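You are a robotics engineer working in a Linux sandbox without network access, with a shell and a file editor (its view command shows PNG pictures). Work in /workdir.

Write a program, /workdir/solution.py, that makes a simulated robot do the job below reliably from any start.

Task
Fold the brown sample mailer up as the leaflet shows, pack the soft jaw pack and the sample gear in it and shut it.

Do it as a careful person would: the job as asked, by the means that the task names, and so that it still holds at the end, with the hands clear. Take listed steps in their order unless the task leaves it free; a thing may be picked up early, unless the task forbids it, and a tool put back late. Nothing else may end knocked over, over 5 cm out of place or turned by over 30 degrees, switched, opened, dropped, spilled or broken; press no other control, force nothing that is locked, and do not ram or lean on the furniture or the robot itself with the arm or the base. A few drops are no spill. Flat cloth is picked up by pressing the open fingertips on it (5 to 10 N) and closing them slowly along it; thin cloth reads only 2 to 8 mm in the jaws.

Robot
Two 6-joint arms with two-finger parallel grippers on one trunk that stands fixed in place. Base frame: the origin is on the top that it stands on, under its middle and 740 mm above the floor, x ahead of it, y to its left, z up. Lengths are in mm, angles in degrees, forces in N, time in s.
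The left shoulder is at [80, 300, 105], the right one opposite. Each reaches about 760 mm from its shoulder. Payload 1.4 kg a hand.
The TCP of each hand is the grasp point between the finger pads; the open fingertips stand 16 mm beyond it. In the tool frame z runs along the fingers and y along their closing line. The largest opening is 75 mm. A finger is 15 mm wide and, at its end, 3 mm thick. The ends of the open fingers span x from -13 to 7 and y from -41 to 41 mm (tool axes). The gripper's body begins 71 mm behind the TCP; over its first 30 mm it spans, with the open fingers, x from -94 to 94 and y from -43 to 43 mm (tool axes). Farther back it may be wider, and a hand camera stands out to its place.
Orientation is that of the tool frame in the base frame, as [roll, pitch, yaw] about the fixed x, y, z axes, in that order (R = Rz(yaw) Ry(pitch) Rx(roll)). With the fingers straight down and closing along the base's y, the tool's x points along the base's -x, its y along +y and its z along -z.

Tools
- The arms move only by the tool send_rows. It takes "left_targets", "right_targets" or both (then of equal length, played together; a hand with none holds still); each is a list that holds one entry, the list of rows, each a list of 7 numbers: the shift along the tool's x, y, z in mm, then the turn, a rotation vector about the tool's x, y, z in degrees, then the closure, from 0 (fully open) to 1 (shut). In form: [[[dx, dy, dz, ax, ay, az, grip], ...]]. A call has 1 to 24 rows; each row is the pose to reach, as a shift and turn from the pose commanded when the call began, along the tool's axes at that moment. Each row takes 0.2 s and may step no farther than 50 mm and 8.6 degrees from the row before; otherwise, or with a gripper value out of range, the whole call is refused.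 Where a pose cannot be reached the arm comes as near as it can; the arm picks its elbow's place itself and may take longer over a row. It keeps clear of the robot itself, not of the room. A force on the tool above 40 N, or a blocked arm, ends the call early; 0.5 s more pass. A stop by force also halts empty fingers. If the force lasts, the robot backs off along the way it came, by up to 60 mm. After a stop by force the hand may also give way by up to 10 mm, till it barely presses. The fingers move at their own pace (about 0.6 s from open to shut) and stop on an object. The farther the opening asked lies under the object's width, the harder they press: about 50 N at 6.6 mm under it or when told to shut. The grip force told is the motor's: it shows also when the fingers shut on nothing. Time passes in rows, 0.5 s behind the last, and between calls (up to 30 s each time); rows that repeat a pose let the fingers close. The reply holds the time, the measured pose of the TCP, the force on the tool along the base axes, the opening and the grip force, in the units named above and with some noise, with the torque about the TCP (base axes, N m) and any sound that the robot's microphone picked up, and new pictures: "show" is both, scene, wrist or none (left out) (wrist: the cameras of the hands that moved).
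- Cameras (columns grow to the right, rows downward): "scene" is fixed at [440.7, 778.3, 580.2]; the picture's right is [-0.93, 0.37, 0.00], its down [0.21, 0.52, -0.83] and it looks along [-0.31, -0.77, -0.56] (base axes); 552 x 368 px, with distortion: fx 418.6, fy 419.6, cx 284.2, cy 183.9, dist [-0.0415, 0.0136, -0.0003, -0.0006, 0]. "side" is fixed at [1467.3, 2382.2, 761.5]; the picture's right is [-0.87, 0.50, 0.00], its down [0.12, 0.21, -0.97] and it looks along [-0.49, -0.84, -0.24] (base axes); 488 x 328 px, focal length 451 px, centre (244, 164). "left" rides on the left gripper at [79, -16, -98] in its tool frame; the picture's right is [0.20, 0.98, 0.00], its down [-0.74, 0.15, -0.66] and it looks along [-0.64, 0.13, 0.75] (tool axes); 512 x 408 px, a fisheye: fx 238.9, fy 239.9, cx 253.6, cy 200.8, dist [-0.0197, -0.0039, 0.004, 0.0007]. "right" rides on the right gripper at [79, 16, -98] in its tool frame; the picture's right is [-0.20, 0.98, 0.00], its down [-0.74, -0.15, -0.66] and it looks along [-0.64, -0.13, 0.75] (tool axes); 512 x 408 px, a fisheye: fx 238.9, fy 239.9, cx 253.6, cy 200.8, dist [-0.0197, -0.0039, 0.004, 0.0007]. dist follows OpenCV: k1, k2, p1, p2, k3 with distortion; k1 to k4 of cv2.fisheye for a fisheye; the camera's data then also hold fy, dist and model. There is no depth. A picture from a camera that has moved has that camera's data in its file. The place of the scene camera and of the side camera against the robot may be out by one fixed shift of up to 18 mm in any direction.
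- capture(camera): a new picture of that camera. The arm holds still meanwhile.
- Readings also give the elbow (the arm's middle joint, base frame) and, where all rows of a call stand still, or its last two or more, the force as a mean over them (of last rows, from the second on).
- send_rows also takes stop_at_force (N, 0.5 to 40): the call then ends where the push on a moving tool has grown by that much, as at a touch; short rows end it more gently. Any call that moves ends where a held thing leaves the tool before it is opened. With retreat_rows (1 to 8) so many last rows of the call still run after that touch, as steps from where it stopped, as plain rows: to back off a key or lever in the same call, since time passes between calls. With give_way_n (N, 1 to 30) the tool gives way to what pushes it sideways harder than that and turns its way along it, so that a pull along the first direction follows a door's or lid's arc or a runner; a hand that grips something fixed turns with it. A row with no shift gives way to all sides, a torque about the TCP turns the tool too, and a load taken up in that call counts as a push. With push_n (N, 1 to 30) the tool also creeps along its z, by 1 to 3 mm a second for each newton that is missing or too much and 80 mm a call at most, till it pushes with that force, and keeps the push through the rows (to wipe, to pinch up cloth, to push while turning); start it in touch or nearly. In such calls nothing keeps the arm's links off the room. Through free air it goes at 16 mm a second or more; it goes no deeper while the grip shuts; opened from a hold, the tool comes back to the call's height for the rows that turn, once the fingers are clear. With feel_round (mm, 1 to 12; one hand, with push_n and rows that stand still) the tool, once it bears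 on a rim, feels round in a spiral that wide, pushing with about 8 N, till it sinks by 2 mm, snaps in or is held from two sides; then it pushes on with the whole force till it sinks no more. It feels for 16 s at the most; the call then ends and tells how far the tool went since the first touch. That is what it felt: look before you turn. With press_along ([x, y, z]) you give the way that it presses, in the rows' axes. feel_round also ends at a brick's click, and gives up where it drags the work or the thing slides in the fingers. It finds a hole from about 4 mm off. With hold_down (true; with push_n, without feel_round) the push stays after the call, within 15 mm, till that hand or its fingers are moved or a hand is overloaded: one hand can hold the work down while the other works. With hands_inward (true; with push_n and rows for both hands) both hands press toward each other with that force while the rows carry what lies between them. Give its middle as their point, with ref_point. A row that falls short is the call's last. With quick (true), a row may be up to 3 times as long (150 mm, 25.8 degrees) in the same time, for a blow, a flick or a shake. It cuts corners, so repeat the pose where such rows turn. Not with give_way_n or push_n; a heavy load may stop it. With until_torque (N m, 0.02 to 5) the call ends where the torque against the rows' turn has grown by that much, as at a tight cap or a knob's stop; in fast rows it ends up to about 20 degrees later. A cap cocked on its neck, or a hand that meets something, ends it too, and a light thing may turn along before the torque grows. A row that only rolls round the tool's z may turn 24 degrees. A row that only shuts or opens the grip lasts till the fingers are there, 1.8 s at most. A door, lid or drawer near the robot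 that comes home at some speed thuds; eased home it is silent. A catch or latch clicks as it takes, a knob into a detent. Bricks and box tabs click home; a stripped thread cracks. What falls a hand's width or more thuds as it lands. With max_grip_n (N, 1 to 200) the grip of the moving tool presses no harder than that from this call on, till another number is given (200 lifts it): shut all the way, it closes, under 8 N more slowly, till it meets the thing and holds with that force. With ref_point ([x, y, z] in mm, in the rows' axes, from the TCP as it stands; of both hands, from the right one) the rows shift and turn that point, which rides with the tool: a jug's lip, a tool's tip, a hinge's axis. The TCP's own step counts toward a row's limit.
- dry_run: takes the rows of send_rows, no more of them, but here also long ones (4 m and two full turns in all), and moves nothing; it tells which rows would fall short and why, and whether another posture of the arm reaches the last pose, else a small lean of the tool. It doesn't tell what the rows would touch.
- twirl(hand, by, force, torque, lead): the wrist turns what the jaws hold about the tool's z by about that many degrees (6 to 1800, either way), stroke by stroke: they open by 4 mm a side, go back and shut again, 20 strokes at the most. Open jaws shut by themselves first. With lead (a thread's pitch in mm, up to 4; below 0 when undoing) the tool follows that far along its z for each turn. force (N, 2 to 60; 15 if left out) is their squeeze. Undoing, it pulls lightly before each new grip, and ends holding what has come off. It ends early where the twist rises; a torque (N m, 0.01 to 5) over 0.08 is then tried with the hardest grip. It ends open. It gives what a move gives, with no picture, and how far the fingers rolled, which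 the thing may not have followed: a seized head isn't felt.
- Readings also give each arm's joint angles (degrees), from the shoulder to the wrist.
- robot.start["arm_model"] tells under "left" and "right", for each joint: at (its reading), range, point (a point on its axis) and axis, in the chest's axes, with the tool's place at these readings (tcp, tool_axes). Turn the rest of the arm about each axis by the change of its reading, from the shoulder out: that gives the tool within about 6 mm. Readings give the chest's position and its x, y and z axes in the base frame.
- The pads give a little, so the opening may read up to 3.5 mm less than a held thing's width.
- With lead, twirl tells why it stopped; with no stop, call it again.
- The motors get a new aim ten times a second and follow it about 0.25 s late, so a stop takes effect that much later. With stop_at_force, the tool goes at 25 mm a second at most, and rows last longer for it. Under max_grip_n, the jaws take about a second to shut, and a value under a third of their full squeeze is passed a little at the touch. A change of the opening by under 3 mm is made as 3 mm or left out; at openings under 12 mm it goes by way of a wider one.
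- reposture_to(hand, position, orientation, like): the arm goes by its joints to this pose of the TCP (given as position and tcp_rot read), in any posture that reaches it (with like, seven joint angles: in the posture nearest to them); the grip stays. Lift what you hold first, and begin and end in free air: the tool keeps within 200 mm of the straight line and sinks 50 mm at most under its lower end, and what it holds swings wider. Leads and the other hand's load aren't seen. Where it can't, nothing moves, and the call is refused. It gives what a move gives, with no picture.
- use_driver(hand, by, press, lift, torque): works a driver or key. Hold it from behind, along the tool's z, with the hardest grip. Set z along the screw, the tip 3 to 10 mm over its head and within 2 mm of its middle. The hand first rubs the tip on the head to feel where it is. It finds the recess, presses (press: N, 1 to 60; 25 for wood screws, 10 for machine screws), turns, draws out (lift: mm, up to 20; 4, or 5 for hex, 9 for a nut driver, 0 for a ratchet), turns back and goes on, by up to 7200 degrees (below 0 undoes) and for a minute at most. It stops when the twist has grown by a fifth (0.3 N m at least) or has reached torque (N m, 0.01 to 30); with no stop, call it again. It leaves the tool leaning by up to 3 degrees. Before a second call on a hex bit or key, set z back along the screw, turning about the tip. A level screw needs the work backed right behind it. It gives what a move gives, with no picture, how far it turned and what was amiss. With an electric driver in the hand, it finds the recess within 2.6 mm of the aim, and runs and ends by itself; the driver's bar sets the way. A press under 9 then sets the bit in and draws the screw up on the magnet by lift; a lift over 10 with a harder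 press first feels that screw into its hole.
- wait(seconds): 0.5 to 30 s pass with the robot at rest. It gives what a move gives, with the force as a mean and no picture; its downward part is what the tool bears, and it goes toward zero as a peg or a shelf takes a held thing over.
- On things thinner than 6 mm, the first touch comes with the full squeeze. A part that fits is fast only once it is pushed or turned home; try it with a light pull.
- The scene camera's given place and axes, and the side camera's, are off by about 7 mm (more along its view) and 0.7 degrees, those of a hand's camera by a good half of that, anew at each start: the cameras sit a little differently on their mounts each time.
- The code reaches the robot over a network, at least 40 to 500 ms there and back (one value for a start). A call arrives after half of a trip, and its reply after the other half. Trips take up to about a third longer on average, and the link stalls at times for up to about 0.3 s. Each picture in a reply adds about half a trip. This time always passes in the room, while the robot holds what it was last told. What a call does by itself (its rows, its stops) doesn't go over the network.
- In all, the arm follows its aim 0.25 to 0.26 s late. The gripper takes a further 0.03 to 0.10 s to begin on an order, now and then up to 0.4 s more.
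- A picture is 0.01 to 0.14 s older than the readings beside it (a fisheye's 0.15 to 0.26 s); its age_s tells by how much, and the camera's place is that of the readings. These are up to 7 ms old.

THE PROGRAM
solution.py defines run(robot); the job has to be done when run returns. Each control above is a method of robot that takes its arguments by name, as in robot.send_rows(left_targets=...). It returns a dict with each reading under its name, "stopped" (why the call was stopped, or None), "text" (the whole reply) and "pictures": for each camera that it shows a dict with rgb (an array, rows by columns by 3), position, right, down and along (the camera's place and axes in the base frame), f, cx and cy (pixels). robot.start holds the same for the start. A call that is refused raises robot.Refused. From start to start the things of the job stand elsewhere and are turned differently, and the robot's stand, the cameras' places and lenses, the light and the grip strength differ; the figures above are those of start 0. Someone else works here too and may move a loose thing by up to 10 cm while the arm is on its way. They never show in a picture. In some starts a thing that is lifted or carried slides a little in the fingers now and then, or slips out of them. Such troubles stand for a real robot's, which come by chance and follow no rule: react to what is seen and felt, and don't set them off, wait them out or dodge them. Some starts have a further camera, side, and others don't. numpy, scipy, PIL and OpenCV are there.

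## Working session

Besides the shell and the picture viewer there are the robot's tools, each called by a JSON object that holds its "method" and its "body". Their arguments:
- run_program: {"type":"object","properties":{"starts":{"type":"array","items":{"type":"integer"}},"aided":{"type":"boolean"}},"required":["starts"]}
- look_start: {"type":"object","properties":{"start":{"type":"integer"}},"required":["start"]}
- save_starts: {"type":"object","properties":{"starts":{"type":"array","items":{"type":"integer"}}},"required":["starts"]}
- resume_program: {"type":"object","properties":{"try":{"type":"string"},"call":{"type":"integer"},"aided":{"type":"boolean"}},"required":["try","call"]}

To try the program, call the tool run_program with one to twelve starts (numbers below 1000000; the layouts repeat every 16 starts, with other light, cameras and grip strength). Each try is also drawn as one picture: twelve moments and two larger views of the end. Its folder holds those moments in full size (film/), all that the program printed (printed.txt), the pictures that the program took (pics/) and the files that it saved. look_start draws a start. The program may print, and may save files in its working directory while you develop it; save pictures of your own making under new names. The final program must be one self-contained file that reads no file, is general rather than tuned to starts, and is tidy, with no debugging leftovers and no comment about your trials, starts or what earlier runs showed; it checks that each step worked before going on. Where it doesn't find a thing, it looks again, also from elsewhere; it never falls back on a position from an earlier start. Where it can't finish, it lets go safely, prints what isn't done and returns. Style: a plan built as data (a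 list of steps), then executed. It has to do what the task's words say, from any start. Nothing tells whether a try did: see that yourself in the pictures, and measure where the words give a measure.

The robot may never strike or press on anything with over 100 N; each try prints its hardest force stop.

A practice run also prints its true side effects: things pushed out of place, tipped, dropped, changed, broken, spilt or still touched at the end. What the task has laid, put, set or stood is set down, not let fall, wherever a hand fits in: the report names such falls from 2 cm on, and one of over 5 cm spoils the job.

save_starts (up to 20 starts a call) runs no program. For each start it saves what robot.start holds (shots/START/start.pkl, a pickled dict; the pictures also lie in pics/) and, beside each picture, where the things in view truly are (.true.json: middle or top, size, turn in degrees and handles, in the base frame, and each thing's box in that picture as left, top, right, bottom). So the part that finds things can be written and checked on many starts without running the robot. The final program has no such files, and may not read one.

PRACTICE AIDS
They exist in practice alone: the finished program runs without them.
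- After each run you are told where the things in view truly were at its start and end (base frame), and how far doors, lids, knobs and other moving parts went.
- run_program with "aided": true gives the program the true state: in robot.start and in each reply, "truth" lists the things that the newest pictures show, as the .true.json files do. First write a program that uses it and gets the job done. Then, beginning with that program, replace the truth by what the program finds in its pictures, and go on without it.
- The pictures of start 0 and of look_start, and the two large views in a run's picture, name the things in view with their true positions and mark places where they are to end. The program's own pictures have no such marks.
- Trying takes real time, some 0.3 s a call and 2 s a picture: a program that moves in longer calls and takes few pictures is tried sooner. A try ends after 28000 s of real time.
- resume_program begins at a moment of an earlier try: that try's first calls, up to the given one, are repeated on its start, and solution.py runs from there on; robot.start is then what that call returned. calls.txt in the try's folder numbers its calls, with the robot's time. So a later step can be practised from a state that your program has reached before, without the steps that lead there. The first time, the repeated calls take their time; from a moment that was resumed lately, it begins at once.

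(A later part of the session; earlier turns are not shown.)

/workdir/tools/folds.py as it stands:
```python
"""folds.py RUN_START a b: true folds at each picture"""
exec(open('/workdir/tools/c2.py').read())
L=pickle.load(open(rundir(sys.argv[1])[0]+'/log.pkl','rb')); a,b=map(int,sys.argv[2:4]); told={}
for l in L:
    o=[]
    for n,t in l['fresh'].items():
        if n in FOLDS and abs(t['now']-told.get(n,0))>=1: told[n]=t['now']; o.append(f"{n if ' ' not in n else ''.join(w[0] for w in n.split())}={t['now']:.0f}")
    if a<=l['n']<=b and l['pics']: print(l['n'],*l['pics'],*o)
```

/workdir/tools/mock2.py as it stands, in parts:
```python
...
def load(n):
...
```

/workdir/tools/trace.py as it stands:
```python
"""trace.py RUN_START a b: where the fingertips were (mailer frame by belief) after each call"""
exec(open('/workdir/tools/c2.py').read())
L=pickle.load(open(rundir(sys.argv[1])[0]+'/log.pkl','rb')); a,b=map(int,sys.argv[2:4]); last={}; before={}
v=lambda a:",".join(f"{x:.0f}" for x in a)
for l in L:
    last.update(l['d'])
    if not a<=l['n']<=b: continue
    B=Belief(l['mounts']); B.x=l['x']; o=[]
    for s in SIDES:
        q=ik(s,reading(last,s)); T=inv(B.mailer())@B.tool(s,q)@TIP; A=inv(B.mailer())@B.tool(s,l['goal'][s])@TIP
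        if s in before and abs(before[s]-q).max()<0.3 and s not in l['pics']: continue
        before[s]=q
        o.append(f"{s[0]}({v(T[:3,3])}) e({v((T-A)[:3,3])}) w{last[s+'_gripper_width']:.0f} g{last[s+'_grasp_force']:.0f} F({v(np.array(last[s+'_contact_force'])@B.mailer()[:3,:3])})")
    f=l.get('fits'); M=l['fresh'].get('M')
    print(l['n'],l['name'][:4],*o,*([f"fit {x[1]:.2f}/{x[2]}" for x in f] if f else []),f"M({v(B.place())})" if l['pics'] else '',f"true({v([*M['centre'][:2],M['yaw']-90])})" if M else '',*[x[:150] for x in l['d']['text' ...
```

{"method": "run_program", "body": {"starts": [2,3,5,6], "aided": true}}

```text
start 2: the program ran to its end; ended at 81 s after 52 calls; force stops 0; side effects: none; picture: runs/070_start2/film.png
truly, at the start (base frame, mm): brown sample mailer middle [237.0, 88.0, 2.0], turned 119.0 degrees; soft jaw pack middle [204.0, 385.0, 10.0], turned 147.0 degrees; brown sample mailer inside top [233.0, 86.0, 3.0], turned 119.0 degrees; sample gear middle [261.0, -220.0, 9.0], turned -144.0 degrees; knurled work stop middle [210.0, 585.0, 7.0], turned 90.0 degrees; thumb nut middle [315.0, -388.0, 7.0], turned 90.0 degrees; chuck cover middle [85.0, 620.0, 12.0], turned 110.0 degrees; chuck piston middle [220.0, 675.0, 19.0], turned 90.0 degrees; thumb nut middle [250.0, -388.0, 7.0], turned 90.0 degrees; saddle clamp middle [255.0, -468.0, 8.0], turned 97.0 degrees; brown sample mailer left inner wall middle [333.0, -83.0, 2.0], turned to 0.0 degrees (shut 90.0, open 0.0); ribbed hand grip middle [165.0, -379.0, 24.0], turned 90.0 degrees; knob holder middle [165.0, -378.0, 4.0], turned 90.0 degrees; brown sample mailer left wall top middle [316.0, -54.0, 2.0], turned to 0.0 degrees (shut 90.0,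 open 0.0); brown sample mailer right inner wall middle [141.0, 259.0, 2.0], turned to 0.0 degrees (shut 90.0, open 0.0); saddle clamp middle [255.0, -543.0, 8.0], turned 85.0 degrees
truly, at the end (base frame, mm): brown sample mailer middle [237.0, 88.0, 2.0], turned 119.0 degrees; soft jaw pack middle [204.0, 385.0, 10.0], turned 147.0 degrees; brown sample mailer inside top [233.0, 86.0, 3.0], turned 119.0 degrees; sample gear middle [207.0, -293.0, 9.0], turned -141.0 degrees; ribbed hand grip middle [165.0, -379.0, 24.0], turned 90.0 degrees; knob holder middle [165.0, -378.0, 4.0], turned 90.0 degrees; thumb nut middle [250.0, -388.0, 7.0], turned 90.0 degrees; thumb nut middle [315.0, -388.0, 7.0], turned 90.0 degrees; half shell middle [165.0, -468.0, 8.0], turned 84.0 degrees; saddle clamp middle [255.0, -468.0, 8.0], turned 97.0 degrees; brown sample mailer right front ear middle [253.0, 234.0, 2.0], turned to -0.0 degrees (shut 90.0, open 0.0); brown sample mailer left lid wing middle [139.0, -92.0, 2.0], turned to 0.0 degrees (shut 90.0, open 0.0); worm shaft middle [80.0, -483.0, 20.0], turned -177.0 degrees; brown sample mailer right inner wall middle [141.0, 259.0, 2.0], turned to 0.0 degrees (shut 90.0, open 0.0); brown sample mailer right wall top middle [157.0, 230.0, 2.0], turned to 0.0 degrees (shut 90.0, open 0.0); worm holder middle [80.0, -493.0, 11.0], turned 90.0 degrees
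truly, parts that move: brown sample mailer left inner wall turns from 90 (shut) to 0 (open) degrees: 0 at the start, 0 to 0 on the way, 0 at the end; brown sample mailer left wall top turns from 90 (shut) to 0 (open) degrees: 0 at the start, 0 to 0 on the way, 0 at the end; brown sample mailer right inner wall turns from 90 (shut) to 0 (open) degrees: 0 at the start, 0 to 0 on the way, 0 at the end; brown sample mailer right front ear turns from 90 (shut) to 0 (open) degrees: -0 at the start, -0 to -0 on the way, -0 at the end; brown sample mailer front wall turns from 90 (shut) to 0 (open) degrees: 0 at the start, 0 to 0 on the way, 0 at the end; brown sample mailer right outer wall turns from 90 (shut) to 0 (open) degrees: -0 at the start, -0 to -0 on the way, -0 at the end; brown sample mailer right wall top turns from 90 (shut) to 0 (open) degrees: 0 at the start, 0 to 0 on the way, 0 at the end; brown sample mailer right back ear turns from 90 (shut) to 0 (open) degrees: 0 at the start, 0 to 0 on the way, 0 at the end
0@26 26r:0.59/278
1@28 
Could not make room on the side of the sample gear yet: a pose was out of reach.
  46 gear 0.91 [1. 0.] 44!right hand out of reach, approached as far as the arm can: row 1 (row 
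Could not make room on the side of the sample gear yet: a pose was out of reach.
  51 49!right hand out of reach, approached as far as the arm can: row 1 (row 
Not done: make room on the side of the sample gear; lift the front wall; stand the front wall up; lift the tuck flap; stand the back wall up; lift the edge of the first side; lift the edge of the second side; fold in the ears of the second side; fold in the ears of the first side; roll in the first side; roll in the second side; pack the soft jaw pack; pack the sample gear; fold in the first wing; fold in the second wing; bend the tuck flap; shut the lid.
real 183s cpu 7s

start 3: the program ran to its end; ended at 342 s after 162 calls; force stops 0; side effects: none; picture: runs/070_start3/film.png
truly, at the start (base frame, mm): brown sample mailer middle [214.0, -4.0, 2.0], turned 85.0 degrees; soft jaw pack middle [326.0, 276.0, 10.0], turned 1.0 degrees; brown sample mailer inside top [210.0, -4.0, 3.0], turned 85.0 degrees; sample gear middle [291.0, -317.0, 9.0], turned 124.0 degrees; brown sample mailer right inner wall middle [232.0, 191.0, 2.0], turned to 0.0 degrees (shut 90.0, open 0.0); brown sample mailer left front ear middle [288.0, -131.0, 2.0], turned to -0.0 degrees (shut 90.0, open 0.0); thumb nut middle [315.0, -488.0, 7.0], turned 90.0 degrees; brown sample mailer right front ear middle [310.0, 107.0, 2.0], turned to -0.0 degrees (shut 90.0, open 0.0); brown sample mailer right wall top middle [229.0, 158.0, 2.0], turned to 0.0 degrees (shut 90.0, open 0.0); brown sample mailer left inner wall middle [196.0, -199.0, 2.0], turned to 0.0 degrees (shut 90.0, open 0.0); thumb nut middle [250.0, -488.0, 7.0], turned 90.0 degrees; brown sample mailer left wall top middle [199.0, -166.0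, 2.0], turned to 0.0 degrees (shut 90.0, open 0.0); brown sample mailer right outer wall middle [226.0, 124.0, 2.0], turned to -0.0 degrees (shut 90.0, open 0.0); brown sample mailer left outer wall middle [202.0, -132.0, 2.0], turned to -0.0 degrees (shut 90.0, open 0.0); knurled work stop middle [210.0, 485.0, 7.0], turned 90.0 degrees; ribbed hand grip middle [165.0, -479.0, 24.0], turned 90.0 degrees
truly, at the end (base frame, mm): brown sample mailer middle [257.0, 94.0, 2.0], turned 178.0 degrees; soft jaw pack middle [286.0, 360.0, 10.0], turned -1.0 degrees; brown sample mailer inside top [257.0, 90.0, 3.0], turned 178.0 degrees; sample gear middle [291.0, -317.0, 9.0], turned 124.0 degrees; brown sample mailer front wall middle [260.0, 164.0, 29.0], turned to 64.2 degrees (shut 90.0, open 0.0); brown sample mailer lid middle [255.0, 21.0, 85.0], turned to 85.6 degrees (shut 90.0, open 0.0); brown sample mailer tuck flap middle [255.0, 40.0, 155.0], turned to -59.7 degrees (shut 90.0, open 0.0); brown sample mailer left front ear middle [380.0, 159.0, 28.0], turned to -1.0 degrees (shut 90.0, open 0.0); knurled work stop middle [210.0, 485.0, 7.0], turned 90.0 degrees; brown sample mailer left lid wing middle [364.0, 16.0, 86.0], turned to -1.3 degrees (shut 90.0, open 0.0); brown sample mailer back wall middle [254.0, 14.0, 21.0], turned to 38.7 degrees (shut 90.0, open 0.0); brown sample mailer right front ear middle [140.0, 168.0, 28.0], turned to 0.0 degrees (shut 90.0, open 0.0); brown sample mailer right lid wing middle [145.0, 25.0, 86.0], turned to -1.3 degrees (shut 90.0, open 0.0); brown sample mailer left back ear middle [374.0, 10.0, 20.0], turned to 0.1 degrees (shut 90.0, open 0.0); brown sample mailer right back ear middle [135.0, 20.0, 20.0],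 turned to 0.8 degrees (shut 90.0, open 0.0); chuck piston middle [220.0, 575.0, 19.0], turned 90.0 degrees
truly, parts that move: brown sample mailer right inner wall turns from 90 (shut) to 0 (open) degrees: 0 at the start, 0 to 0 on the way, -0 at the end; brown sample mailer left front ear turns from 90 (shut) to 0 (open) degrees: -0 at the start, -1 to -0 on the way, -1 at the end; brown sample mailer right front ear turns from 90 (shut) to 0 (open) degrees: -0 at the start, -0 to -0 on the way, 0 at the end; brown sample mailer right wall top turns from 90 (shut) to 0 (open) degrees: 0 at the start, 0 to 0 on the way, 0 at the end; brown sample mailer left inner wall turns from 90 (shut) to 0 (open) degrees: 0 at the start, 0 to 0 on the way, -0 at the end; brown sample mailer left wall top turns from 90 (shut) to 0 (open) degrees: 0 at the start, -0.1 to 0 on the way, -0.1 at the end; brown sample mailer right outer wall turns from 90 (shut) to 0 (open) degrees: -0 at the start, -0 to 0.7 on the way, 0.1 at the end; brown sample mailer left outer wall turns from 90 (shut) to 0 (open) degrees: -0 at the start, -0 to 0.2 on the way, 0.1 at the end
0@26 Merr[ 8.3 -1.7 -0.2] tilt0
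1@40 Merr[ 8.3 -1.7 -0.2] tilt0 pack 0.94 [0. 0.] aside [290. 360.   0.]
2@49 Merr[ 8.3 -1.7 -0.2] tilt0
3@58 Merr[ 9.6 -3.4 -0.4] tilt0 front=16 right -70.0 1 w61.2 at-1.5 w57.5 z0.0 w57.5 g9.2
4@72 Merr[ 8.1  1.3 -0.4] tilt0 front=76 
   65 butt r(74,-53,6) e(-3,-3,1) w75.0 front=21 
   67 50 r(56,-54,31) e(-3,-4,-1) w75.0 front=49
  failed 91 carry left [-1, -35, 8] 25/25 w56.1 at1.7 w47.4 z0.4 w46.2 g0.0
Could not lift the tuck flap yet: the left hand cannot reach [ 217. -159.   26.].
  95 Merr[ 8.1  0.1 -0. ] tilt0
  failed 110 Merr[8.4 1.4 0.3] tilt0 tuck=4 w54.7 at0.3 w49.9 z0.6 w46.5 g0.1
5@119 tuck=16 w56.1 at-0.4 w51.8 z-0.5 w51.1 g14.3
  failed 137 Merr[ 9.2  5.1 -0.1] tilt0 front=64[75] back=70[35] lid=86 tuck=-58[5?] lbe=1[-35?] lw=-13[0] rbe=0[-35?] rw=-10[0] 
   130 squashed r(5,-59,13) e(19,-4,-10) w0.0 front=68 back=70 lid=140 tuck=-109 lw=-13 rw=-10
  failed 161 Merr[9.4 3.5 0.1] tilt0 back=39[76] lid=86[-24?] tuck=-60[5?] lw=-1 rw=-1 
   147 squashed r(2,-62,13) e(15,-7,-10) w0.0 lid=138 tuck=-109 lw=-10 161r:0.56/78
Not done: stand the back wall up; lift the edge of the first side; lift the edge of the second side; fold in the ears of the second side; fold in the ears of the first side; roll in the first side; roll in the second side; pack the soft jaw pack; pack the sample gear; fold in the first wing; fold in the second wing; bend the tuck flap; shut the lid.
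real 834s cpu 31s

start 5: the program ran to its end; ended at 482 s after 207 calls; force stops 0; side effects: none; picture: runs/070_start5/film.png
truly, at the start (base frame, mm): brown sample mailer middle [210.0, 63.0, 2.0], turned 111.0 degrees; soft jaw pack middle [283.0, 323.0, 10.0], turned -151.0 degrees; brown sample mailer inside top [207.0, 61.0, 3.0], turned 111.0 degrees; sample gear middle [297.0, -222.0, 9.0], turned 117.0 degrees; brown sample mailer right front ear middle [247.0, 206.0, 2.0], turned to -0.0 degrees (shut 90.0, open 0.0); thumb nut middle [265.0, -438.0, 7.0], turned 90.0 degrees; brown sample mailer left inner wall middle [281.0, -120.0, 2.0], turned to 0.0 degrees (shut 90.0, open 0.0); brown sample mailer front wall middle [291.0, 94.0, 2.0], turned to 0.0 degrees (shut 90.0, open 0.0); thumb nut middle [200.0, -438.0, 7.0], turned 90.0 degrees; brown sample mailer left wall top middle [269.0, -89.0, 2.0], turned to 0.0 degrees (shut 90.0, open 0.0); brown sample mailer right wall top middle [152.0, 215.0, 2.0], turned to 0.0 degrees (shut 90.0, open 0.0); brown sample mailer right outer wall middle [164.0, 183.0, 2.0], turned to -0.0 degrees (shut 90.0, open 0.0); brown sample mailer right inner wall middle [140.0, 246.0, 2.0], turned to 0.0 degrees (shut 90.0, open 0.0); brown sample mailer left outer wall middle [257.0, -57.0, 2.0], turned to -0.0 degrees (shut 90.0, open 0.0); brown sample mailer left front ear middle [333.0, -18.0, 2.0], turned to -0.0 degrees (shut 90.0, open 0.0); saddle clamp middle [205.0, -518.0, 8.0], turned 97.0 degrees
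truly, at the end (base frame, mm): brown sample mailer middle [277.0, -1.0, 2.0], turned -91.0 degrees; soft jaw pack middle [283.0, 347.0, 10.0], turned 179.0 degrees; brown sample mailer inside top [281.0, -1.0, 3.0], turned -91.0 degrees; sample gear middle [312.0, -391.0, 9.0], turned 120.0 degrees; brown sample mailer left inner wall middle [279.0, 195.0, 7.0], turned to 10.8 degrees (shut 90.0, open 0.0); brown sample mailer right inner wall middle [274.0, -196.0, 8.0], turned to 12.7 degrees (shut 90.0, open 0.0); brown sample mailer right front ear middle [213.0, -120.0, 30.0], turned to -0.0 degrees (shut 90.0, open 0.0); brown sample mailer left wall top middle [279.0, 162.0, 2.0], turned to -1.1 degrees (shut 90.0, open 0.0); brown sample mailer right wall top middle [275.0, -163.0, 2.0], turned to -1.0 degrees (shut 90.0, open 0.0); brown sample mailer right lid wing middle [359.0, -111.0, 85.0], turned to -1.1 degrees (shut 90.0, open 0.0); brown sample mailer left lid wing middle [362.0, 108.0, 85.0], turned to -1.1 degrees (shut 90.0, open 0.0); brown sample mailer right outer wall middle [275.0, -130.0, 2.0], turned to 0.1 degrees (shut 90.0, open 0.0); brown sample mailer left outer wall middle [279.0, 128.0, 2.0], turned to 0.1 degrees (shut 90.0, open 0.0); brown sample mailer left front ear middle [215.0, 120.0, 30.0], turned to -0.3 degrees (shut 90.0, open 0.0); brown sample mailer left back ear middle [359.0, 118.0, 18.0], turned to 0.1 degrees (shut 90.0, open 0.0); brown sample mailer right back ear middle [356.0, -121.0, 18.0], turned to 0.7 degrees (shut 90.0, open 0.0)
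truly, parts that move: brown sample mailer right front ear turns from 90 (shut) to 0 (open) degrees: -0 at the start, -0 to -0 on the way, -0 at the end; brown sample mailer left inner wall turns from 90 (shut) to 0 (open) degrees: 0 at the start, 0 to 31.2 on the way, 10.8 at the end; brown sample mailer front wall turns from 90 (shut) to 0 (open) degrees: 0 at the start, 0 to 133.7 on the way, 77.3 at the end; brown sample mailer left wall top turns from 90 (shut) to 0 (open) degrees: 0 at the start, -1.1 to 1.3 on the way, -1.1 at the end; brown sample mailer right wall top turns from 90 (shut) to 0 (open) degrees: 0 at the start, -1 to 1.5 on the way, -1 at the end; brown sample mailer right outer wall turns from 90 (shut) to 0 (open) degrees: -0 at the start, -0.2 to 0.6 on the way, 0.1 at the end; brown sample mailer right inner wall turns from 90 (shut) to 0 (open) degrees: 0 at the start, 0 to 31.5 on the way, 12.7 at the end; brown sample mailer left outer wall turns from 90 (shut) to 0 (open) degrees: -0 at the start, -0.2 to 0.3 on the way, 0.1 at the end
0@26 
1@40 pack 0.94 [-1. -2.] aside [280. 350.   0.]
2@59 gear 0.94 [ 0. -1.] aside [ 320. -390.    6.]
3@69 front=17 left 35.0 -1 w60.9 at-3.1 w58.2 z0.2 w57.6 g13.4
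4@83 front=77 
   76 butt l(74,51,7) e(-3,1,1) w75.0 front=21 
   78 50 l(57,52,32) e(-2,2,0) w75.0 front=50
5@101 tuck=13 carry left [-1, -35, 8] 20/20 w55.8 at1.5 w48.9 z0.4 w48.9 g7.4
6@126 front=65[77] back=36[98] lid=85[-24?] tuck=-58[5?] lbe=1[-35?] lw=-1 rbe=0[-35?] rw=-1 
   112 squashed r(7,-58,16) e(20,-3,-8) w0.0 front=70 back=67 lid=140 tuck=-107 lw=-11 rw=-11 126r:0.54/80
7@153 front=77 back=33[99] lid=82[-24?] ri=11 carry left [-1, 35, 8] 13/21 129l:0.59/240 carry right [-1, -35, 8] 5/5 w58.8 at-1.6 w54.9 z0.5 w54.9 g13.1
8@163 li=13 w58.8 at-1.6 w56.7 z0.0 w55.8 g11.8
Could not fold in the ears of the second side yet: the left back ear is not to be seen.
  183 165l:0.54/304 166r:0.55/310 174l:0.52/324 180l:0.60/248
Could not fold in the ears of the second side yet: the left back ear is not to be seen.
  206 187r:0.54/308 189r:0.54/310 191l:0.56/326 197l:0.54/325
Not done: fold in the ears of the second side; fold in the ears of the first side; roll in the first side; roll in the second side; pack the soft jaw pack; pack the sample gear; fold in the first wing; fold in the second wing; bend the tuck flap; shut the lid.
real 1119s cpu 78s

start 6: the program ran to its end; ended at 913 s after 409 calls; force stops 1, the hardest at 40 N; side effects: none; picture: runs/070_start6/film.png
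truly, at the start (base frame, mm): brown sample mailer middle [249.0, 28.0, 2.0], turned 74.0 degrees; soft jaw pack middle [304.0, 332.0, 10.0], turned -42.0 degrees; brown sample mailer inside top [245.0, 29.0, 3.0], turned 74.0 degrees; sample gear middle [244.0, -252.0, 9.0], turned 103.0 degrees; brown sample mailer right inner wall middle [304.0, 216.0, 2.0], turned to 0.0 degrees (shut 90.0, open 0.0); brown sample mailer right wall top middle [295.0, 184.0, 2.0], turned to 0.0 degrees (shut 90.0, open 0.0); thumb nut middle [315.0, -438.0, 7.0], turned 90.0 degrees; brown sample mailer right front ear middle [365.0, 119.0, 2.0], turned to -0.0 degrees (shut 90.0, open 0.0); brown sample mailer right outer wall middle [285.0, 152.0, 2.0], turned to -0.0 degrees (shut 90.0, open 0.0); thumb nut middle [250.0, -438.0, 7.0], turned 90.0 degrees; brown sample mailer left front ear middle [297.0, -111.0, 2.0], turned to -0.0 degrees (shut 90.0, open 0.0); brown sample mailer right back ear middle [201.0, 167.0, 2.0], turned to 0.0 degrees (shut 90.0, open 0.0); brown sample mailer left inner wall middle [194.0, -160.0, 2.0], turned to 0.0 degrees (shut 90.0, open 0.0); brown sample mailer left wall top middle [203.0, -128.0, 2.0], turned to 0.0 degrees (shut 90.0, open 0.0); ribbed hand grip middle [165.0, -429.0, 24.0], turned 90.0 degrees; saddle clamp middle [255.0, -518.0, 8.0], turned 97.0 degrees
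truly, at the end (base frame, mm): brown sample mailer middle [275.0, -3.0, 2.0], turned -88.0 degrees; soft jaw pack middle [274.0, 28.0, 13.0], turned 2.0 degrees; brown sample mailer inside top [279.0, -3.0, 3.0], turned -88.0 degrees; sample gear middle [281.0, -37.0, 12.0], turned 107.0 degrees; thumb nut middle [250.0, -438.0, 7.0], turned 90.0 degrees; thumb nut middle [315.0, -438.0, 7.0], turned 90.0 degrees; ribbed hand grip middle [165.0, -429.0, 24.0], turned 90.0 degrees; brown sample mailer left lid wing middle [353.0, 108.0, 112.0], turned to -18.6 degrees (shut 90.0, open 0.0); knob holder middle [165.0, -428.0, 4.0], turned 90.0 degrees; brown sample mailer left wall top middle [272.0, 92.0, 63.0], turned to 79.8 degrees (shut 90.0, open 0.0); brown sample mailer right wall top middle [277.0, -98.0, 63.0], turned to 83.2 degrees (shut 90.0, open 0.0); brown sample mailer right lid wing middle [331.0, -88.0, 122.0], turned to 90.5 degrees (shut 90.0, open 0.0); brown sample mailer left outer wall middle [272.0, 96.0, 32.0], turned to 89.6 degrees (shut 90.0, open 0.0); brown sample mailer right outer wall middle [277.0, -101.0, 32.0], turned to 89.6 degrees (shut 90.0, open 0.0); brown sample mailer left back ear middle [303.0, 93.0, 30.0], turned to 89.5 degrees (shut 90.0, open 0.0); brown sample mailer left inner wall middle [272.0, 88.0, 34.0], turned to 99.4 degrees (shut 90.0, open 0.0)
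truly, parts that move: brown sample mailer right inner wall turns from 90 (shut) to 0 (open) degrees: 0 at the start, 0 to 105.8 on the way, 96 at the end; brown sample mailer right wall top turns from 90 (shut) to 0 (open) degrees: 0 at the start, -1.2 to 97.8 on the way, 83.2 at the end; brown sample mailer right front ear turns from 90 (shut) to 0 (open) degrees: -0 at the start, -0.4 to 156.5 on the way, 89.5 at the end; brown sample mailer right outer wall turns from 90 (shut) to 0 (open) degrees: -0 at the start, -0.2 to 90.4 on the way, 89.6 at the end; brown sample mailer left front ear turns from 90 (shut) to 0 (open) degrees: -0 at the start, -0.4 to 158.5 on the way, 89.5 at the end; brown sample mailer right back ear turns from 90 (shut) to 0 (open) degrees: 0 at the start, -73.2 to 151.2 on the way, 89.5 at the end; brown sample mailer left inner wall turns from 90 (shut) to 0 (open) degrees: 0 at the start, 0 to 106.6 on the way, 99.4 at the end; brown sample mailer left wall top turns from 90 (shut) to 0 (open) degrees: 0 at the start, -0.8 to 98 on the way, 79.8 at the end
1.5  4.7  1.8] tilt0 front=78 back=83 lbe=-37[-41] ri=13 rbe=-36 rw=-1 carry left [-1, 35, 8] 13/21 carry right [-1, -35, 8] 5/5 w59.0 at-3.7 w56.3 z0.3 w56.0 g15.3
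8@168 Merr[9.4 1.5 1.3] tilt0 li=12 w58.2 at-2.1 w54.2 z0.4 w54.2 g8.4
  failed 188 Merr[14.7  3.2  1.2] tilt0 front=66 back=88 lfe=90 lbe=8 lw=-24 rbe=-33
9@201 Merr[14.8  4.3  1.2] tilt0 back=80 lbe=87
  failed 221 Merr[15.2  3.6  1. ] tilt0 back=72 rfe=92 rbe=83 rw=-19
10@234 Merr[14.4  3.5  1. ] tilt0 tuck=12 rbe=90 rw=-19[-5?]
Could not roll in the first side yet: stopped in row 3 (right hand): the force on the tool passed its limit at 40 N (the readings are from after the stop); the commanded pose is now the measured one.
  266 Merr[16.7  4.8  0.1] tilt0 ro=89[50?] rt=81[-0] ri=86[15] rw=-19 
   247 righted r(-16,97,14) e(1,0,-4) w2.5 front=87 back=92 lbe=89 
   253 clamped r(-2,97,13) e(0,0,-1) w2.2 back=90 walls 87.3 89.7 
   258 roll5 l(27,-105,70) e(0,-2,-1) w60.7 ro=90 rt=6 ri=21 
   260 roll9 l(17,-86,29) e(-1,9,3) w25.0 rt=98 ri=62 rfe=90 
   263 pushed l(17,-90,28) e(3,5,8) w17.0 rt=81 ri=86 264!stopped in row 3 (right hand): the force on the tool passed its limit 
11@323 Merr[15.8  3.8  1. ] tilt0 ro=90 rt=80 ri=99 283l:0.47/369 
   293 righted r(-23,97,24) e(1,0,-4) w2.5 rt=78 ri=101 
   299 clamped r(-0,97,13) e(2,0,-1) w2.2  301l:0.45/423 walls 86.5 92.1 
   305 roll5 l(27,-103,72) e(0,1,0) w61.0  
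   307 roll9 l(19,-90,25) e(1,5,-1) w19.0  
   310 pushed l(19,-94,21) e(5,1,1) w9.4  
   313 pushed l(19,-94,19) e(5,1,1) w9.4  314!heard: click, click 
   316 pushed l(19,-95,17) e(5,0,0) w9.4 
12@350 Merr[16.7  0.3  0.8] tilt0 walls 89.1 91.4 
   334 roll5 r(29,103,71) e(2,-0,0) w61.1 lo=90 lt=8 li=22 
   336 roll9 r(18,88,30) e(-0,-7,4) w21.2 lt=98 li=63 
   339 pushed r(17,91,28) e(3,-4,8) w18.6 lt=88 li=77 341!heard: click, click 
   342 pushed r(16,95,21) e(2,-0,2) w9.4 lt=84 li=97
13@369 Merr[12.6  4.1  1.3] tilt0 pack 0.83 [ 5. -5.] z52 w44.8 inside 0.87
14@388 Merr[14.   4.3  1.2] tilt0 gear 0.96 [0. 0.] z52 w52.2 inside 0.92
15@404 Merr[15.6  3.2  0.8] tilt0 lid=-22 tuck=9 lw=90 
   400 wing held r(-60,60,131) e(5,1,-2) w18.1 lid=-12 tuck=3 lw=157
Could not fold in the second wing yet: the right hand cannot reach [ 393. -112.  209.].
  405 Merr[15.6  3.2  0.8] tilt0
Could not fold in the second wing yet: the right hand cannot reach [ 394. -113.  209.].
  409 Merr[15.6  2.   0.7] tilt0
Not done: fold in the second wing; bend the tuck flap; shut the lid.
real 1965s cpu 70s
```

```bash
cd /workdir; python3 tools/trace.py 70_5 101 126; python3 tools/trace.py 69_0 103 120; python3 tools/trace.py 70_3 119 131; ls runs/070_start5/film; cat runs/070_start5/calls.txt | sed -n 104,114p | cut -c1-200
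```

```text
101 capt l(-256,45,58) e(-1,0,1) w75 g0 F(3,0,-0) r(-401,-36,118) e(-1,3,-2) w75 g0 F(1,-0,-1) fit 0.91/125 M(260,100,90) true(255,98,89)
102 send l(-36,-47,53) e(-54,8,-20) w18 g0 F(-1,-1,-0)  
103 send l(18,-53,73) e(0,2,-0) w0 g0 F(-1,0,0)  
104 send r(-300,-56,49) e(0,-1,-1) w0 g7 F(-0,-1,1)  
105 capt r(-300,-56,49) e(0,-1,-1) w0 g7 F(-0,-1,1) fit 0.76/294 M(260,100,90) true(255,98,89)
106 send l(19,-55,26) e(1,0,-2) w0 g0 F(-0,1,-0)  
107 send l(20,-55,1) e(2,-0,-2) w0 g0 F(-0,-0,18)  
108 send r(-241,-56,67) e(-3,-1,-3) w0 g7 F(-3,-1,0)  
109 send r(-120,-54,49) e(-5,1,3) w0 g7 F(-6,-0,3)  
110 send l(24,-55,1) e(6,0,-2) w0 g0 F(3,1,17) r(7,-58,16) e(20,-3,-8) w0 g7 F(-3,1,17)  
111 wait  
112 capt r(7,-58,16) e(20,-3,-8) w0 g7 F(-4,1,17) M(259,99,90) true(256,102,90)
113 send r(-236,-56,126) e(44,-1,-14) w0 g7 F(1,1,-1)  
114 send r(-281,-55,142) e(-1,0,2) w0 g7 F(1,-2,1)  
115 send l(18,-55,76) e(-0,0,3) w0 g0 F(-1,0,-2)  
116 send r(-400,-42,119) e(-1,-0,-1) w75 g0 F(0,-1,1)  
117 send l(202,-41,122) e(1,-1,2) w75 g0 F(0,-1,-1)  
118 capt l(202,-41,122) e(1,-1,2) w75 g0 F(0,-1,-1) fit 0.68/216 M(259,99,90) true(255,91,89)
119 capt r(-398,-39,119) e(-1,-0,-1) w75 g0 F(0,-1,1) fit 0.60/81 M(260,96,90) true(255,91,89)
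120 capt l(204,-42,121) e(1,-1,2) w75 g0 F(-0,-1,-1) fit 0.68/217 M(260,96,90) true(255,91,89)
121 capt r(-398,-39,119) e(-1,-0,-1) w75 g0 F(0,-1,1) fit 0.67/86 M(260,96,90) true(255,91,89)
122 send l(104,-20,139) e(1,0,-1) w75 g0 F(1,1,-1)  
123 capt l(104,-20,139) e(1,0,-1) w75 g0 F(1,1,-1) fit 0.64/244 M(260,96,90) true(255,91,89)
124 send l(204,-40,120) e(-1,-0,-0) w75 g0 F(0,1,1)  
125 send r(-295,-19,140) e(-0,1,-0) w75 g0 F(-0,-1,-0)  
126 capt r(-295,-19,140) e(-0,1,-0) w75 g0 F(-0,-1,-0) fit 0.54/80 M(260,95,90) true(255,91,89)
103 capt l(-252,44,57) e(1,-0,0) w74 g0 F(3,1,-0) r(-399,-40,122) e(1,-0,2) w75 g0 F(0,0,0) fit 0.96/112 M(259,100,90) true(268,104,90)
104 send l(-37,-48,53) e(-55,7,-20) w18 g0 F(-0,0,0)  
105 send l(19,-53,73) e(1,2,-0) w0 g0 F(-0,-2,0)  
106 send r(-300,-57,50) e(0,-2,-0) w0 g30 F(-1,0,-0)  
107 capt r(-300,-57,50) e(0,-2,-0) w0 g30 F(-1,0,-0) fit 0.80/293 M(262,105,90) true(268,104,90)
108 send l(18,-54,28) e(0,1,-0) w0 g0 F(0,-1,0)  
109 send l(20,-55,0) e(2,-0,-3) w0 g0 F(-1,-1,15)  
110 send r(-240,-58,66) e(-2,-3,-4) w0 g30 F(-0,0,-2)  
111 send l(23,-54,0) e(5,1,-3) w0 g0 F(1,-1,16) r(-124,-56,41) e(-9,-1,-5) w0 g29 F(-10,2,2)  
112 send l(25,-55,0) e(7,0,-3) w0 g0 F(1,-2,16) r(-6,-54,30) e(7,1,6) w0 g30 F(-8,1,22)  
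113 wait r(-4,-53,27) e(9,2,3) w0 g30 F(-5,0,19)  
114 capt r(-4,-53,27) e(9,2,3) w0 g30 F(-5,0,19) M(260,106,90) true(269,110,-270)
115 send r(-237,-55,126) e(43,0,-14) w0 g30 F(0,1,-2)  
116 send r(-280,-55,141) e(-0,0,1) w0 g30 F(0,-0,0)  
117 send l(18,-56,75) e(-0,-1,2) w0 g0 F(-0,-0,0)  
118 send r(-408,-42,119) e(-2,1,-1) w75 g0 F(-0,2,-0)  
119 send l(194,-40,123) e(0,-1,3) w75 g0 F(1,-1,1)  
120 capt l(194,-40,123) e(0,-1,3) w75 g0 F(1,-1,1) fit 0.75/360 M(260,106,90) true(269,109,-270)
119 capt l(-253,44,56) e(0,0,-2) w75 g0 F(2,1,-1) r(-408,-36,120) e(-0,-0,0) w75 g0 F(0,0,-0) fit 0.98/128 M(266,108,89) true(259,108,89)
120 send l(-33,-46,54) e(-51,9,-19) w18 g0 F(1,1,-1)  
121 send l(18,-53,73) e(0,2,0) w0 g0 F(-0,-1,-0)  
122 send r(-300,-57,51) e(0,-2,1) w15 g0 F(-0,-1,-1)  
123 capt r(-300,-57,51) e(0,-2,1) w15 g0 F(-0,-1,-1) fit 0.81/300 M(265,109,89) true(259,108,89)
124 send l(19,-54,26) e(1,1,-2) w0 g0 F(0,0,-0)  
125 send l(20,-54,1) e(2,1,-2) w0 g0 F(2,2,18)  
126 send r(-240,-56,67) e(-2,-1,-3) w0 g0 F(-2,-1,-2)  
127 send r(-121,-55,48) e(-6,0,2) w0 g0 F(-6,1,2)  
128 send l(23,-55,1) e(5,0,-2) w0 g0 F(4,0,18) r(6,-59,13) e(19,-4,-10) w0 g0 F(-1,-1,18)  
129 wait  
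130 capt r(5,-59,13) e(19,-4,-10) w0 g0 F(-1,1,16) M(265,109,89) true(260,110,89)
131 send r(-235,-55,126) e(45,0,-14) w0 g0 F(1,-1,0)  
00_0s.png
01_25s.png
02_53s.png
03_71s.png
04_97s.png
05_123s.png
06_160s.png
07_207s.png
08_265s.png
09_316s.png
10_398s.png
11_482s.png
104 202.8 s send_rows
105 202.9 s capture
106 205.0 s send_rows
107 207.3 s send_rows
108 210.7 s send_rows
109 213.3 s send_rows
110 217.6 s send_rows
111 223.2 s wait
112 223.3 s capture
113 228.9 s send_rows
114 230.2 s send_rows
```

View /workdir/runs/070_start3/film.png

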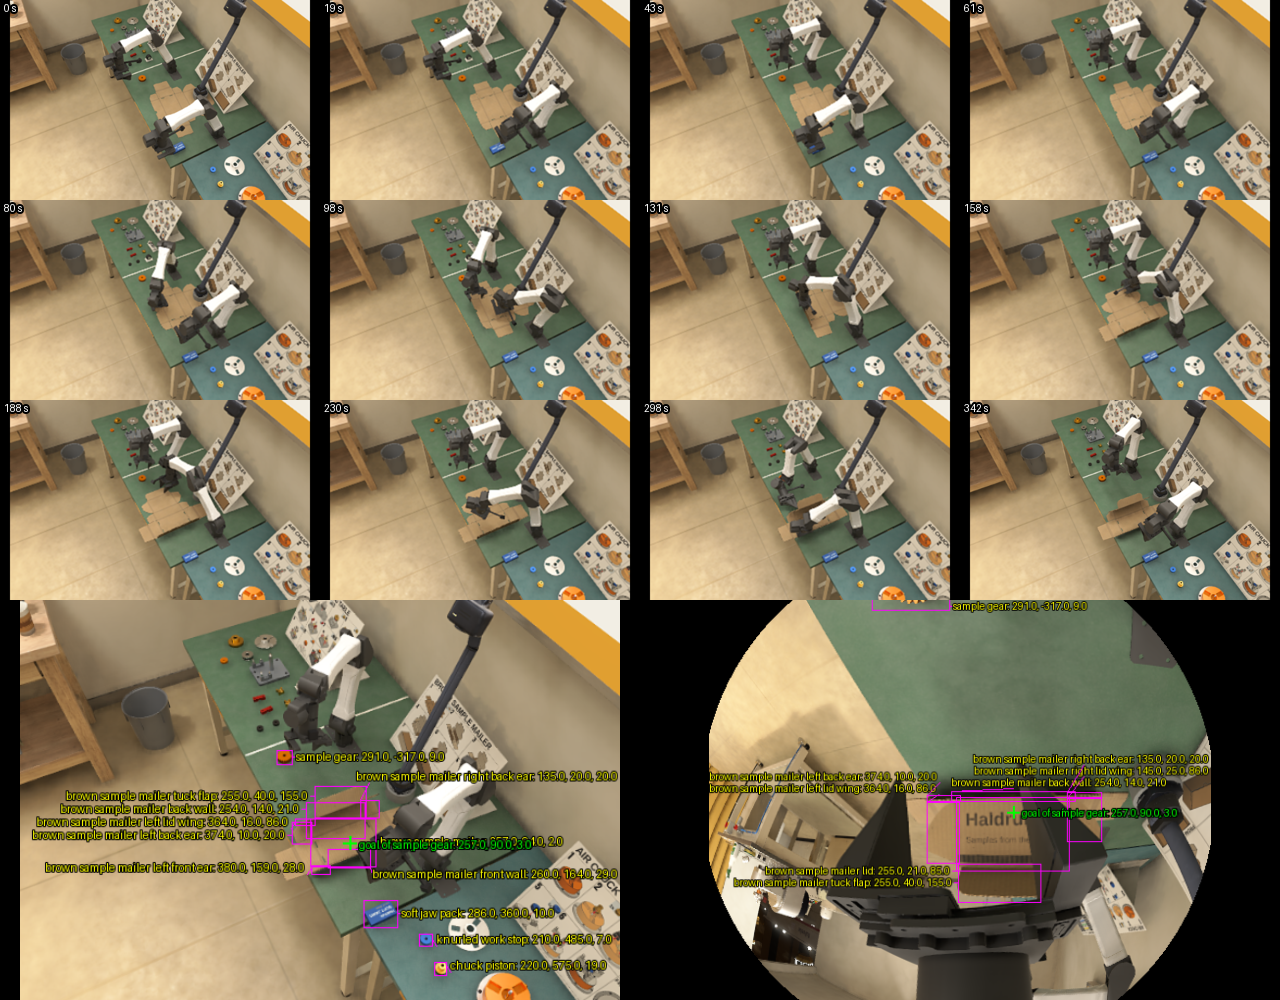

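```bash
cd /workdir && head -c 900 runs/070_start6/printed.txt; python3 tools/trace.py 70_6 168 234; python3 tools/folds.py 70_6 168 234
```

```text
0@30 Merr[14.9  1.5  0.8] tilt0 4l:0.48/394 4l:0.48/394 6l:0.41/425 6l:0.41/425 8l:0.50/387 10l:0.51/366 12l:0.49/425 14l:0.49/327 16l:0.37/375 29l:0.52/380
1@32 Merr[14.9  1.5  0.8] tilt0
2@53 Merr[14.9  1.5  0.8] tilt0 gear 0.95 [-2.  0.] aside [ 300. -390.   -4.]
3@62 Merr[16.   0.5  1.3] tilt0 front=17 right -70.0 1 w61.0 at-5.2 w58.3 z-0.1 w57.6 g13.9
4@76 Merr[12.5  0.8  0.5] tilt0 front=78 
   69 butt r(74,-53,6) e(-4,-3,1) w74.9 front=22 
   71 50 r(56,-53,31) e(-3,-3,-1) w74.9 front=50 76l:0.57/402
  failed 94 Merr[11.7 -2.8 -0.1] tilt0 carry left [-1, -45, 20] 28/28 79l:0.53/347 85l:0.58/354 w55.8 at1.6 w46.6 z0.7 w45.6 g0.1 94l:0.59/125
Could not lift the tuck flap yet: a pose was out of reach.
  99 Merr[12.1 -2.3 -0.1] tilt0 97!left hand out of reach, approached as far as the arm can: row 2 (row 2
5@115 Merr[13.2  0.1  0. ] tilt0 tuck=13 105l:0.41/358 105l:0.39/358 w55.4 at-0168 capt l(-24,-304,119) e(-0,-0,-1) w75 g0 F(-1,1,0) r(37,192,60) e(-0,-0,2) w75 g0 F(-0,-1,-0) fit 0.92/145 M(280,-4,181) true(268,-2,-181)
169 send r(-20,299,120) e(1,-1,-0) w75 g0 F(1,-0,-1)  
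170 send l(15,-77,111) e(-1,2,-2) w27 g0 F(1,-2,-1)  
171 capt l(15,-77,111) e(-1,2,-2) w27 g0 F(1,-2,-1) fit 0.65/446 M(277,-0,180) true(268,-2,-181)
172 send l(7,-29,26) e(1,-0,-2) w0 g0 F(-0,0,0)  
173 send l(7,-32,3) e(1,-3,-0) w0 g0 F(1,-2,19)  
174 send r(-110,125,103) e(1,1,-2) w21 g1 F(0,2,-0)  
175 send l(5,-33,3) e(-1,-4,-0) w0 g0 F(0,-2,20) r(-117,100,29) e(0,-2,-2) w0 g44 F(0,0,0)  
176 send r(-43,53,37) e(-8,-9,9) w0 g45 F(1,2,-1)  
177 wait  
178 send r(-10,138,104) e(1,1,1) w0 g45 F(1,-0,-1)  
179 capt r(-10,138,104) e(1,1,1) w0 g45 F(1,-0,-1) fit 0.80/312 M(280,-1,180) true(272,-2,-179)
180 send r(71,100,159) e(-23,-45,49) w0 g44 F(-1,0,-1)  
181 send r(95,146,109) e(1,2,-0) w0 g45 F(-1,1,-0)  
182 send r(83,140,25) e(-0,2,-2) w0 g44 F(0,-1,1)  
183 send r(42,63,27) e(7,0,-3) w0 g45 F(-1,1,2)  
184 wait r(42,62,27) e(6,-0,-3) w0 g44 F(-1,-0,0)  
185 send r(32,138,107) e(-0,1,2) w0 g45 F(2,0,-2)  
186 capt r(32,138,107) e(-0,1,2) w0 g45 F(2,0,-2) fit 0.86/476 M(284,1,182) true(272,-2,-179)
187 send l(11,-28,45) e(-0,-0,2) w0 g0 F(-2,1,1)  
188 send l(17,-79,115) e(1,-0,2) w0 g0 F(2,1,-1)  
189 send r(-1,301,119) e(1,-1,-1) w75 g0 F(-1,0,-1)  
190 send  
191 capt l(17,-79,115) e(1,-0,2) w0 g0 F(-0,0,0) fit 0.77/477 M(287,1,182) true(272,-2,-179)
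192 send l(7,-31,24) e(1,-2,-4) w0 g0 F(-0,-1,1)  
193 send l(5,-33,3) e(-1,-4,-0) w0 g0 F(1,-1,20)  
194 send r(-70,161,112) e(-4,-0,1) w0 g45 F(-1,-0,0)  
195 send r(-71,141,32) e(1,0,-3) w0 g45 F(-0,0,0)  
196 send r(-38,58,31) e(-5,-2,4) w0 g44 F(1,3,-1)  
197 wait  
198 send r(-8,138,103) e(2,2,3) w0 g45 F(-1,-1,1)  
199 capt r(-8,138,103) e(2,2,3) w0 g45 F(-1,-1,1) fit 0.85/363 M(287,2,182) true(273,-3,-179)
200 send l(8,-29,45) e(1,0,2) w0 g0 F(0,-0,-1)  
201 send l(16,-81,114) e(-0,-2,1) w0 g0 F(0,1,-0)  
202 send l(-21,-297,120) e(2,1,-0) w75 g0 F(1,-1,-1)  
203 send r(17,79,113) e(1,-0,0) w0 g44 F(2,0,-1)  
204 capt r(17,79,113) e(1,-0,0) w0 g44 F(2,0,-1) fit 0.91/480 M(288,1,182) true(273,-3,-179)
205 send r(7,30,25) e(1,1,-3) w0 g44 F(0,0,0)  
206 send r(5,33,3) e(-1,4,0) w0 g44 F(0,3,20)  
207 send l(-114,-131,101) e(-2,-0,-0) w7 g0 F(3,-1,0) r(4,33,3) e(-2,4,0) w0 g45 F(0,4,19)  
208 send l(-115,-108,23) e(3,1,-4) w0 g44 F(-1,-0,1)  
209 send l(-42,-59,34) e(-5,2,4) w0 g45 F(2,-2,-0)  
210 wait  
211 send l(-14,-137,106) e(-0,-1,2) w0 g44 F(1,-0,-2)  
212 capt l(-14,-137,106) e(-0,-1,2) w0 g44 F(1,-0,-2) fit 0.70/334 M(288,1,182) true(276,-3,-180)
213 send l(84,-108,120) e(-17,36,18) w0 g45 F(-2,-1,-0)  
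214 send l(102,-146,101) e(-0,-2,-2) w0 g45 F(0,0,1)  
215 send l(92,-139,20) e(1,-2,-1) w0 g44 F(1,2,2)  
216 send l(46,-63,30) e(4,-1,-3) w0 g44 F(-2,-0,1)  
217 wait  
218 send l(39,-137,110) e(-0,0,0) w0 g45 F(2,1,-2)  
219 capt l(39,-137,110) e(-0,0,0) w0 g45 F(2,1,-2) fit 0.78/407 M(290,-0,181) true(276,-3,-180)
220 send r(8,29,44) e(0,-0,1) w0 g44 F(-0,-0,-1)  
221 send r(16,80,114) e(-0,1,1) w0 g44 F(2,-1,-2)  
222 send l(-14,-299,119) e(-0,0,-1) w75 g0 F(1,0,-0)  
223 send  
224 capt r(16,79,115) e(-0,0,2) w0 g44 F(-1,-0,0) fit 0.88/466 M(291,1,181) true(276,-3,-180)
225 send r(8,31,25) e(2,2,-3) w0 g44 F(-0,1,0)  
226 send r(5,34,3) e(-1,5,0) w0 g44 F(1,2,17)  
227 send l(-14,-133,119) e(-0,0,0) w24 g0 F(1,-1,-2)  
228 send l(-26,-122,38) e(1,-1,-2) w0 g0 F(-1,-0,1)  
229 send l(-43,-60,32) e(-0,-0,-0) w0 g0 F(1,-1,-1)  
230 wait  
231 send l(-18,-137,110) e(1,-0,1) w0 g0 F(-0,0,-1)  
232 capt l(-18,-137,110) e(1,-0,1) w0 g0 F(-0,0,-1) fit 0.79/321 M(292,1,181) true(277,-2,-180)
233 send r(6,30,44) e(0,0,1) w0 g45 F(0,0,-1)  
234 send r(17,80,115) e(1,1,2) w0 g45 F(0,-1,-1)  
168 right li=12 lt=-1
171 left
179 right back=88 lbe=8 lw=-24 rbe=-33
186 right front=66 lfe=90 lid=-29
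191 left
199 right back=80 lbe=87
204 right
212 left back=72 rbe=83 rw=-19
219 left rfe=92
224 right
232 left rbe=90
```

```bash
cd /workdir && python3 tools/trace.py 70_2 28 52; python3 - <<'E'
import pickle
L=pickle.load(open('/workdir/runs/070_start2/log.pkl','rb'))
for l in L:
    if l['n'] in (44,49): print(l['d']['text'][:700]); print(l['goal'])
    g=l['fresh'].get('sample gear')
    if g: print(l['n'],g['centre'])
E
```

```text
28 capt l(182,219,125) e(-1,1,-0) w75 g0 F(-0,0,0) r(-139,-362,120) e(-2,2,-1) w75 g0 F(0,0,1) M(239,86,30) true(237,88,29)
29 send l(159,156,119) e(0,0,-1) w75 g0 F(0,0,0)  
30 send r(-181,-418,125) e(-2,-1,0) w75 g0 F(1,0,0)  
31 capt r(-181,-418,125) e(-2,-1,0) w75 g0 F(1,0,0) M(239,86,30) true(237,88,29)
32 send r(-139,-365,120) e(-0,-1,0) w75 g0 F(-1,1,-0)  
33 send l(182,219,124) e(-0,1,-1) w75 g0 F(0,1,0)  
34 capt l(182,219,124) e(-0,1,-1) w75 g0 F(0,1,0) M(239,86,30) true(237,88,29)
35 send l(159,156,119) e(-0,-0,-1) w75 g0 F(1,0,1)  
36 send r(-150,-243,109) e(-0,-0,-1) w75 g0 F(-1,-1,-0)  
37 capt r(-150,-243,109) e(-0,-0,-1) w75 g0 F(-1,-1,-0) M(239,86,30) true(237,88,29)
38 send r(-131,-280,68) e(0,-1,-2) w75 g0 F(1,-0,2)  
39 capt r(-131,-280,68) e(0,-1,-2) w75 g0 F(1,-0,2) M(239,86,30) true(237,88,29)
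40 send r(-217,-316,70) e(-2,-0,-0) w75 g0 F(0,1,-1)  
41 capt r(-217,-316,70) e(-2,-0,-0) w75 g0 F(0,1,-1) M(239,86,30) true(237,88,29)
42 send r(-217,-316,34) e(-2,-1,-1) w75 g0 F(1,-0,0)  
43 capt r(-217,-316,34) e(-2,-1,-1) w75 g0 F(1,-0,0) M(239,86,30) true(237,88,29)
44 send r(-217,-315,31) e(-2,0,25) w75 g0 F(-0,0,-0)   right hand out of reach, approached as far as the arm can: row 1 (row 1: the arm would meet the robot's body; short by 7.0 mm and 0.0 degrees)
45 repo  
46 repo  
47 send l(157,178,164) e(-0,-0,0) w75 g0 F(-2,-1,-2)  
48 send l(159,156,119) e(-0,-0,-1) w75 g0 F(1,0,0)  
49 send r(-215,-317,33) e(-76,48,-87) w75 g0 F(1,-1,0)   right hand out of reach, approached as far as the arm can: row 1 (row 1: the arm would meet the robot's body; short by 4.0 mm and 3.0 degrees)
50 repo  
51 repo  
52 send l(156,178,164) e(-0,0,0) w75 g0 F(-2,-0,-2)  
4 [261.0, -220.0, 9.0]
6 [261.0, -220.0, 9.0]
8 [261.0, -220.0, 9.0]
10 [261.0, -220.0, 9.0]
12 [261.0, -220.0, 9.0]
15 [261.0, -220.0, 9.0]
17 [261.0, -220.0, 9.0]
19 [261.0, -220.0, 9.0]
21 [261.0, -220.0, 9.0]
23 [261.0, -220.0, 9.0]
25 [261.0, -220.0, 9.0]
26 [261.0, -220.0, 9.0]
28 [261.0, -220.0, 9.0]
31 [261.0, -220.0, 9.0]
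34 [261.0, -220.0, 9.0]
37 [261.0, -220.0, 9.0]
39 [207.0, -293.0, 9.0]
41 [207.0, -293.0, 9.0]
43 [207.0, -293.0, 9.0]
time: 69.4
left_position: [293.8, 309.6, 134.2]
left_tcp_rot: [171.7, 24.2, 105.1]
left_contact_force: [0.6, 0.2, 0.5]
left_torque: [0.01, 0.0, 0.01]
left_gripper_width: 75.1
left_grasp_force: 0.1
left_joint angles: [-8.3, -17.9, 0.0, 117.5, 68.5, 67.3, -79.0]
left_elbow: [-1.1, 291.0, 356.2]
right_position: [204.8, -291.0, 50.0]
right_tcp_rot: [177.1, -2.7, 179.2]
right_contact_force: [-0.4, 0.0, -0.5]
right_torque: [0.0, 0.03, 0.04]
right_gripper_width: 75.1
right_grasp_force: 0.1
right_joint angles: [-0.1, -13.4, 0.0, 134.3, 61.8, 87.0, 0.7]
right_elbow: [19.0, -299.9, 361.9]
right hand out of reach, approached as far as the arm can: row 1 (row 1: the arm would meet the robot's body; shor
{'left': array([ -8.10495145, -18.21763412, 117.55892864,  68.40005931,
        67.48293848, -79.0602674 ]), 'right': array([ -0.14554304, -11.34507432, 138.6660303 ,  54.82117476,
        86.82871162,   0.82276034])}
time: 76.3
left_position: [293.4, 309.0, 133.8]
left_tcp_rot: [171.2, 23.9, 104.8]
left_contact_force: [-0.1, 0.5, -0.3]
left_torque: [-0.02, 0.01, 0.02]
left_gripper_width: 75.1
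left_grasp_force: 0.0
left_joint angles: [-7.9, -18.4, 0.0, 117.9, 68.0, 67.7, -78.7]
left_elbow: [-3.1, 291.1, 356.2]
right_position: [206.6, -291.6, 52.0]
right_tcp_rot: [176.5, -2.2, -179.3]
right_contact_force: [1.1, -0.6, 0.2]
right_torque: [0.0, 0.01, -0.02]
right_gripper_width: 75.1
right_grasp_force: 0.0
right_joint angles: [-0.3, -13.6, 0.0, 133.8, 62.0, 86.6, -1.0]
right_elbow: [17.8, -299.9, 361.9]
right hand out of reach, approached as far as the arm can: row 1 (row 1: the arm would meet the robot's body
{'left': array([ -8.10495145, -18.21763412, 117.55892864,  68.40005931,
        67.48293848, -79.0602674 ]), 'right': array([ -8.9559151 , -18.14689325, 117.61098138,  69.56663728,
        63.38215759, -82.46798448])}
```

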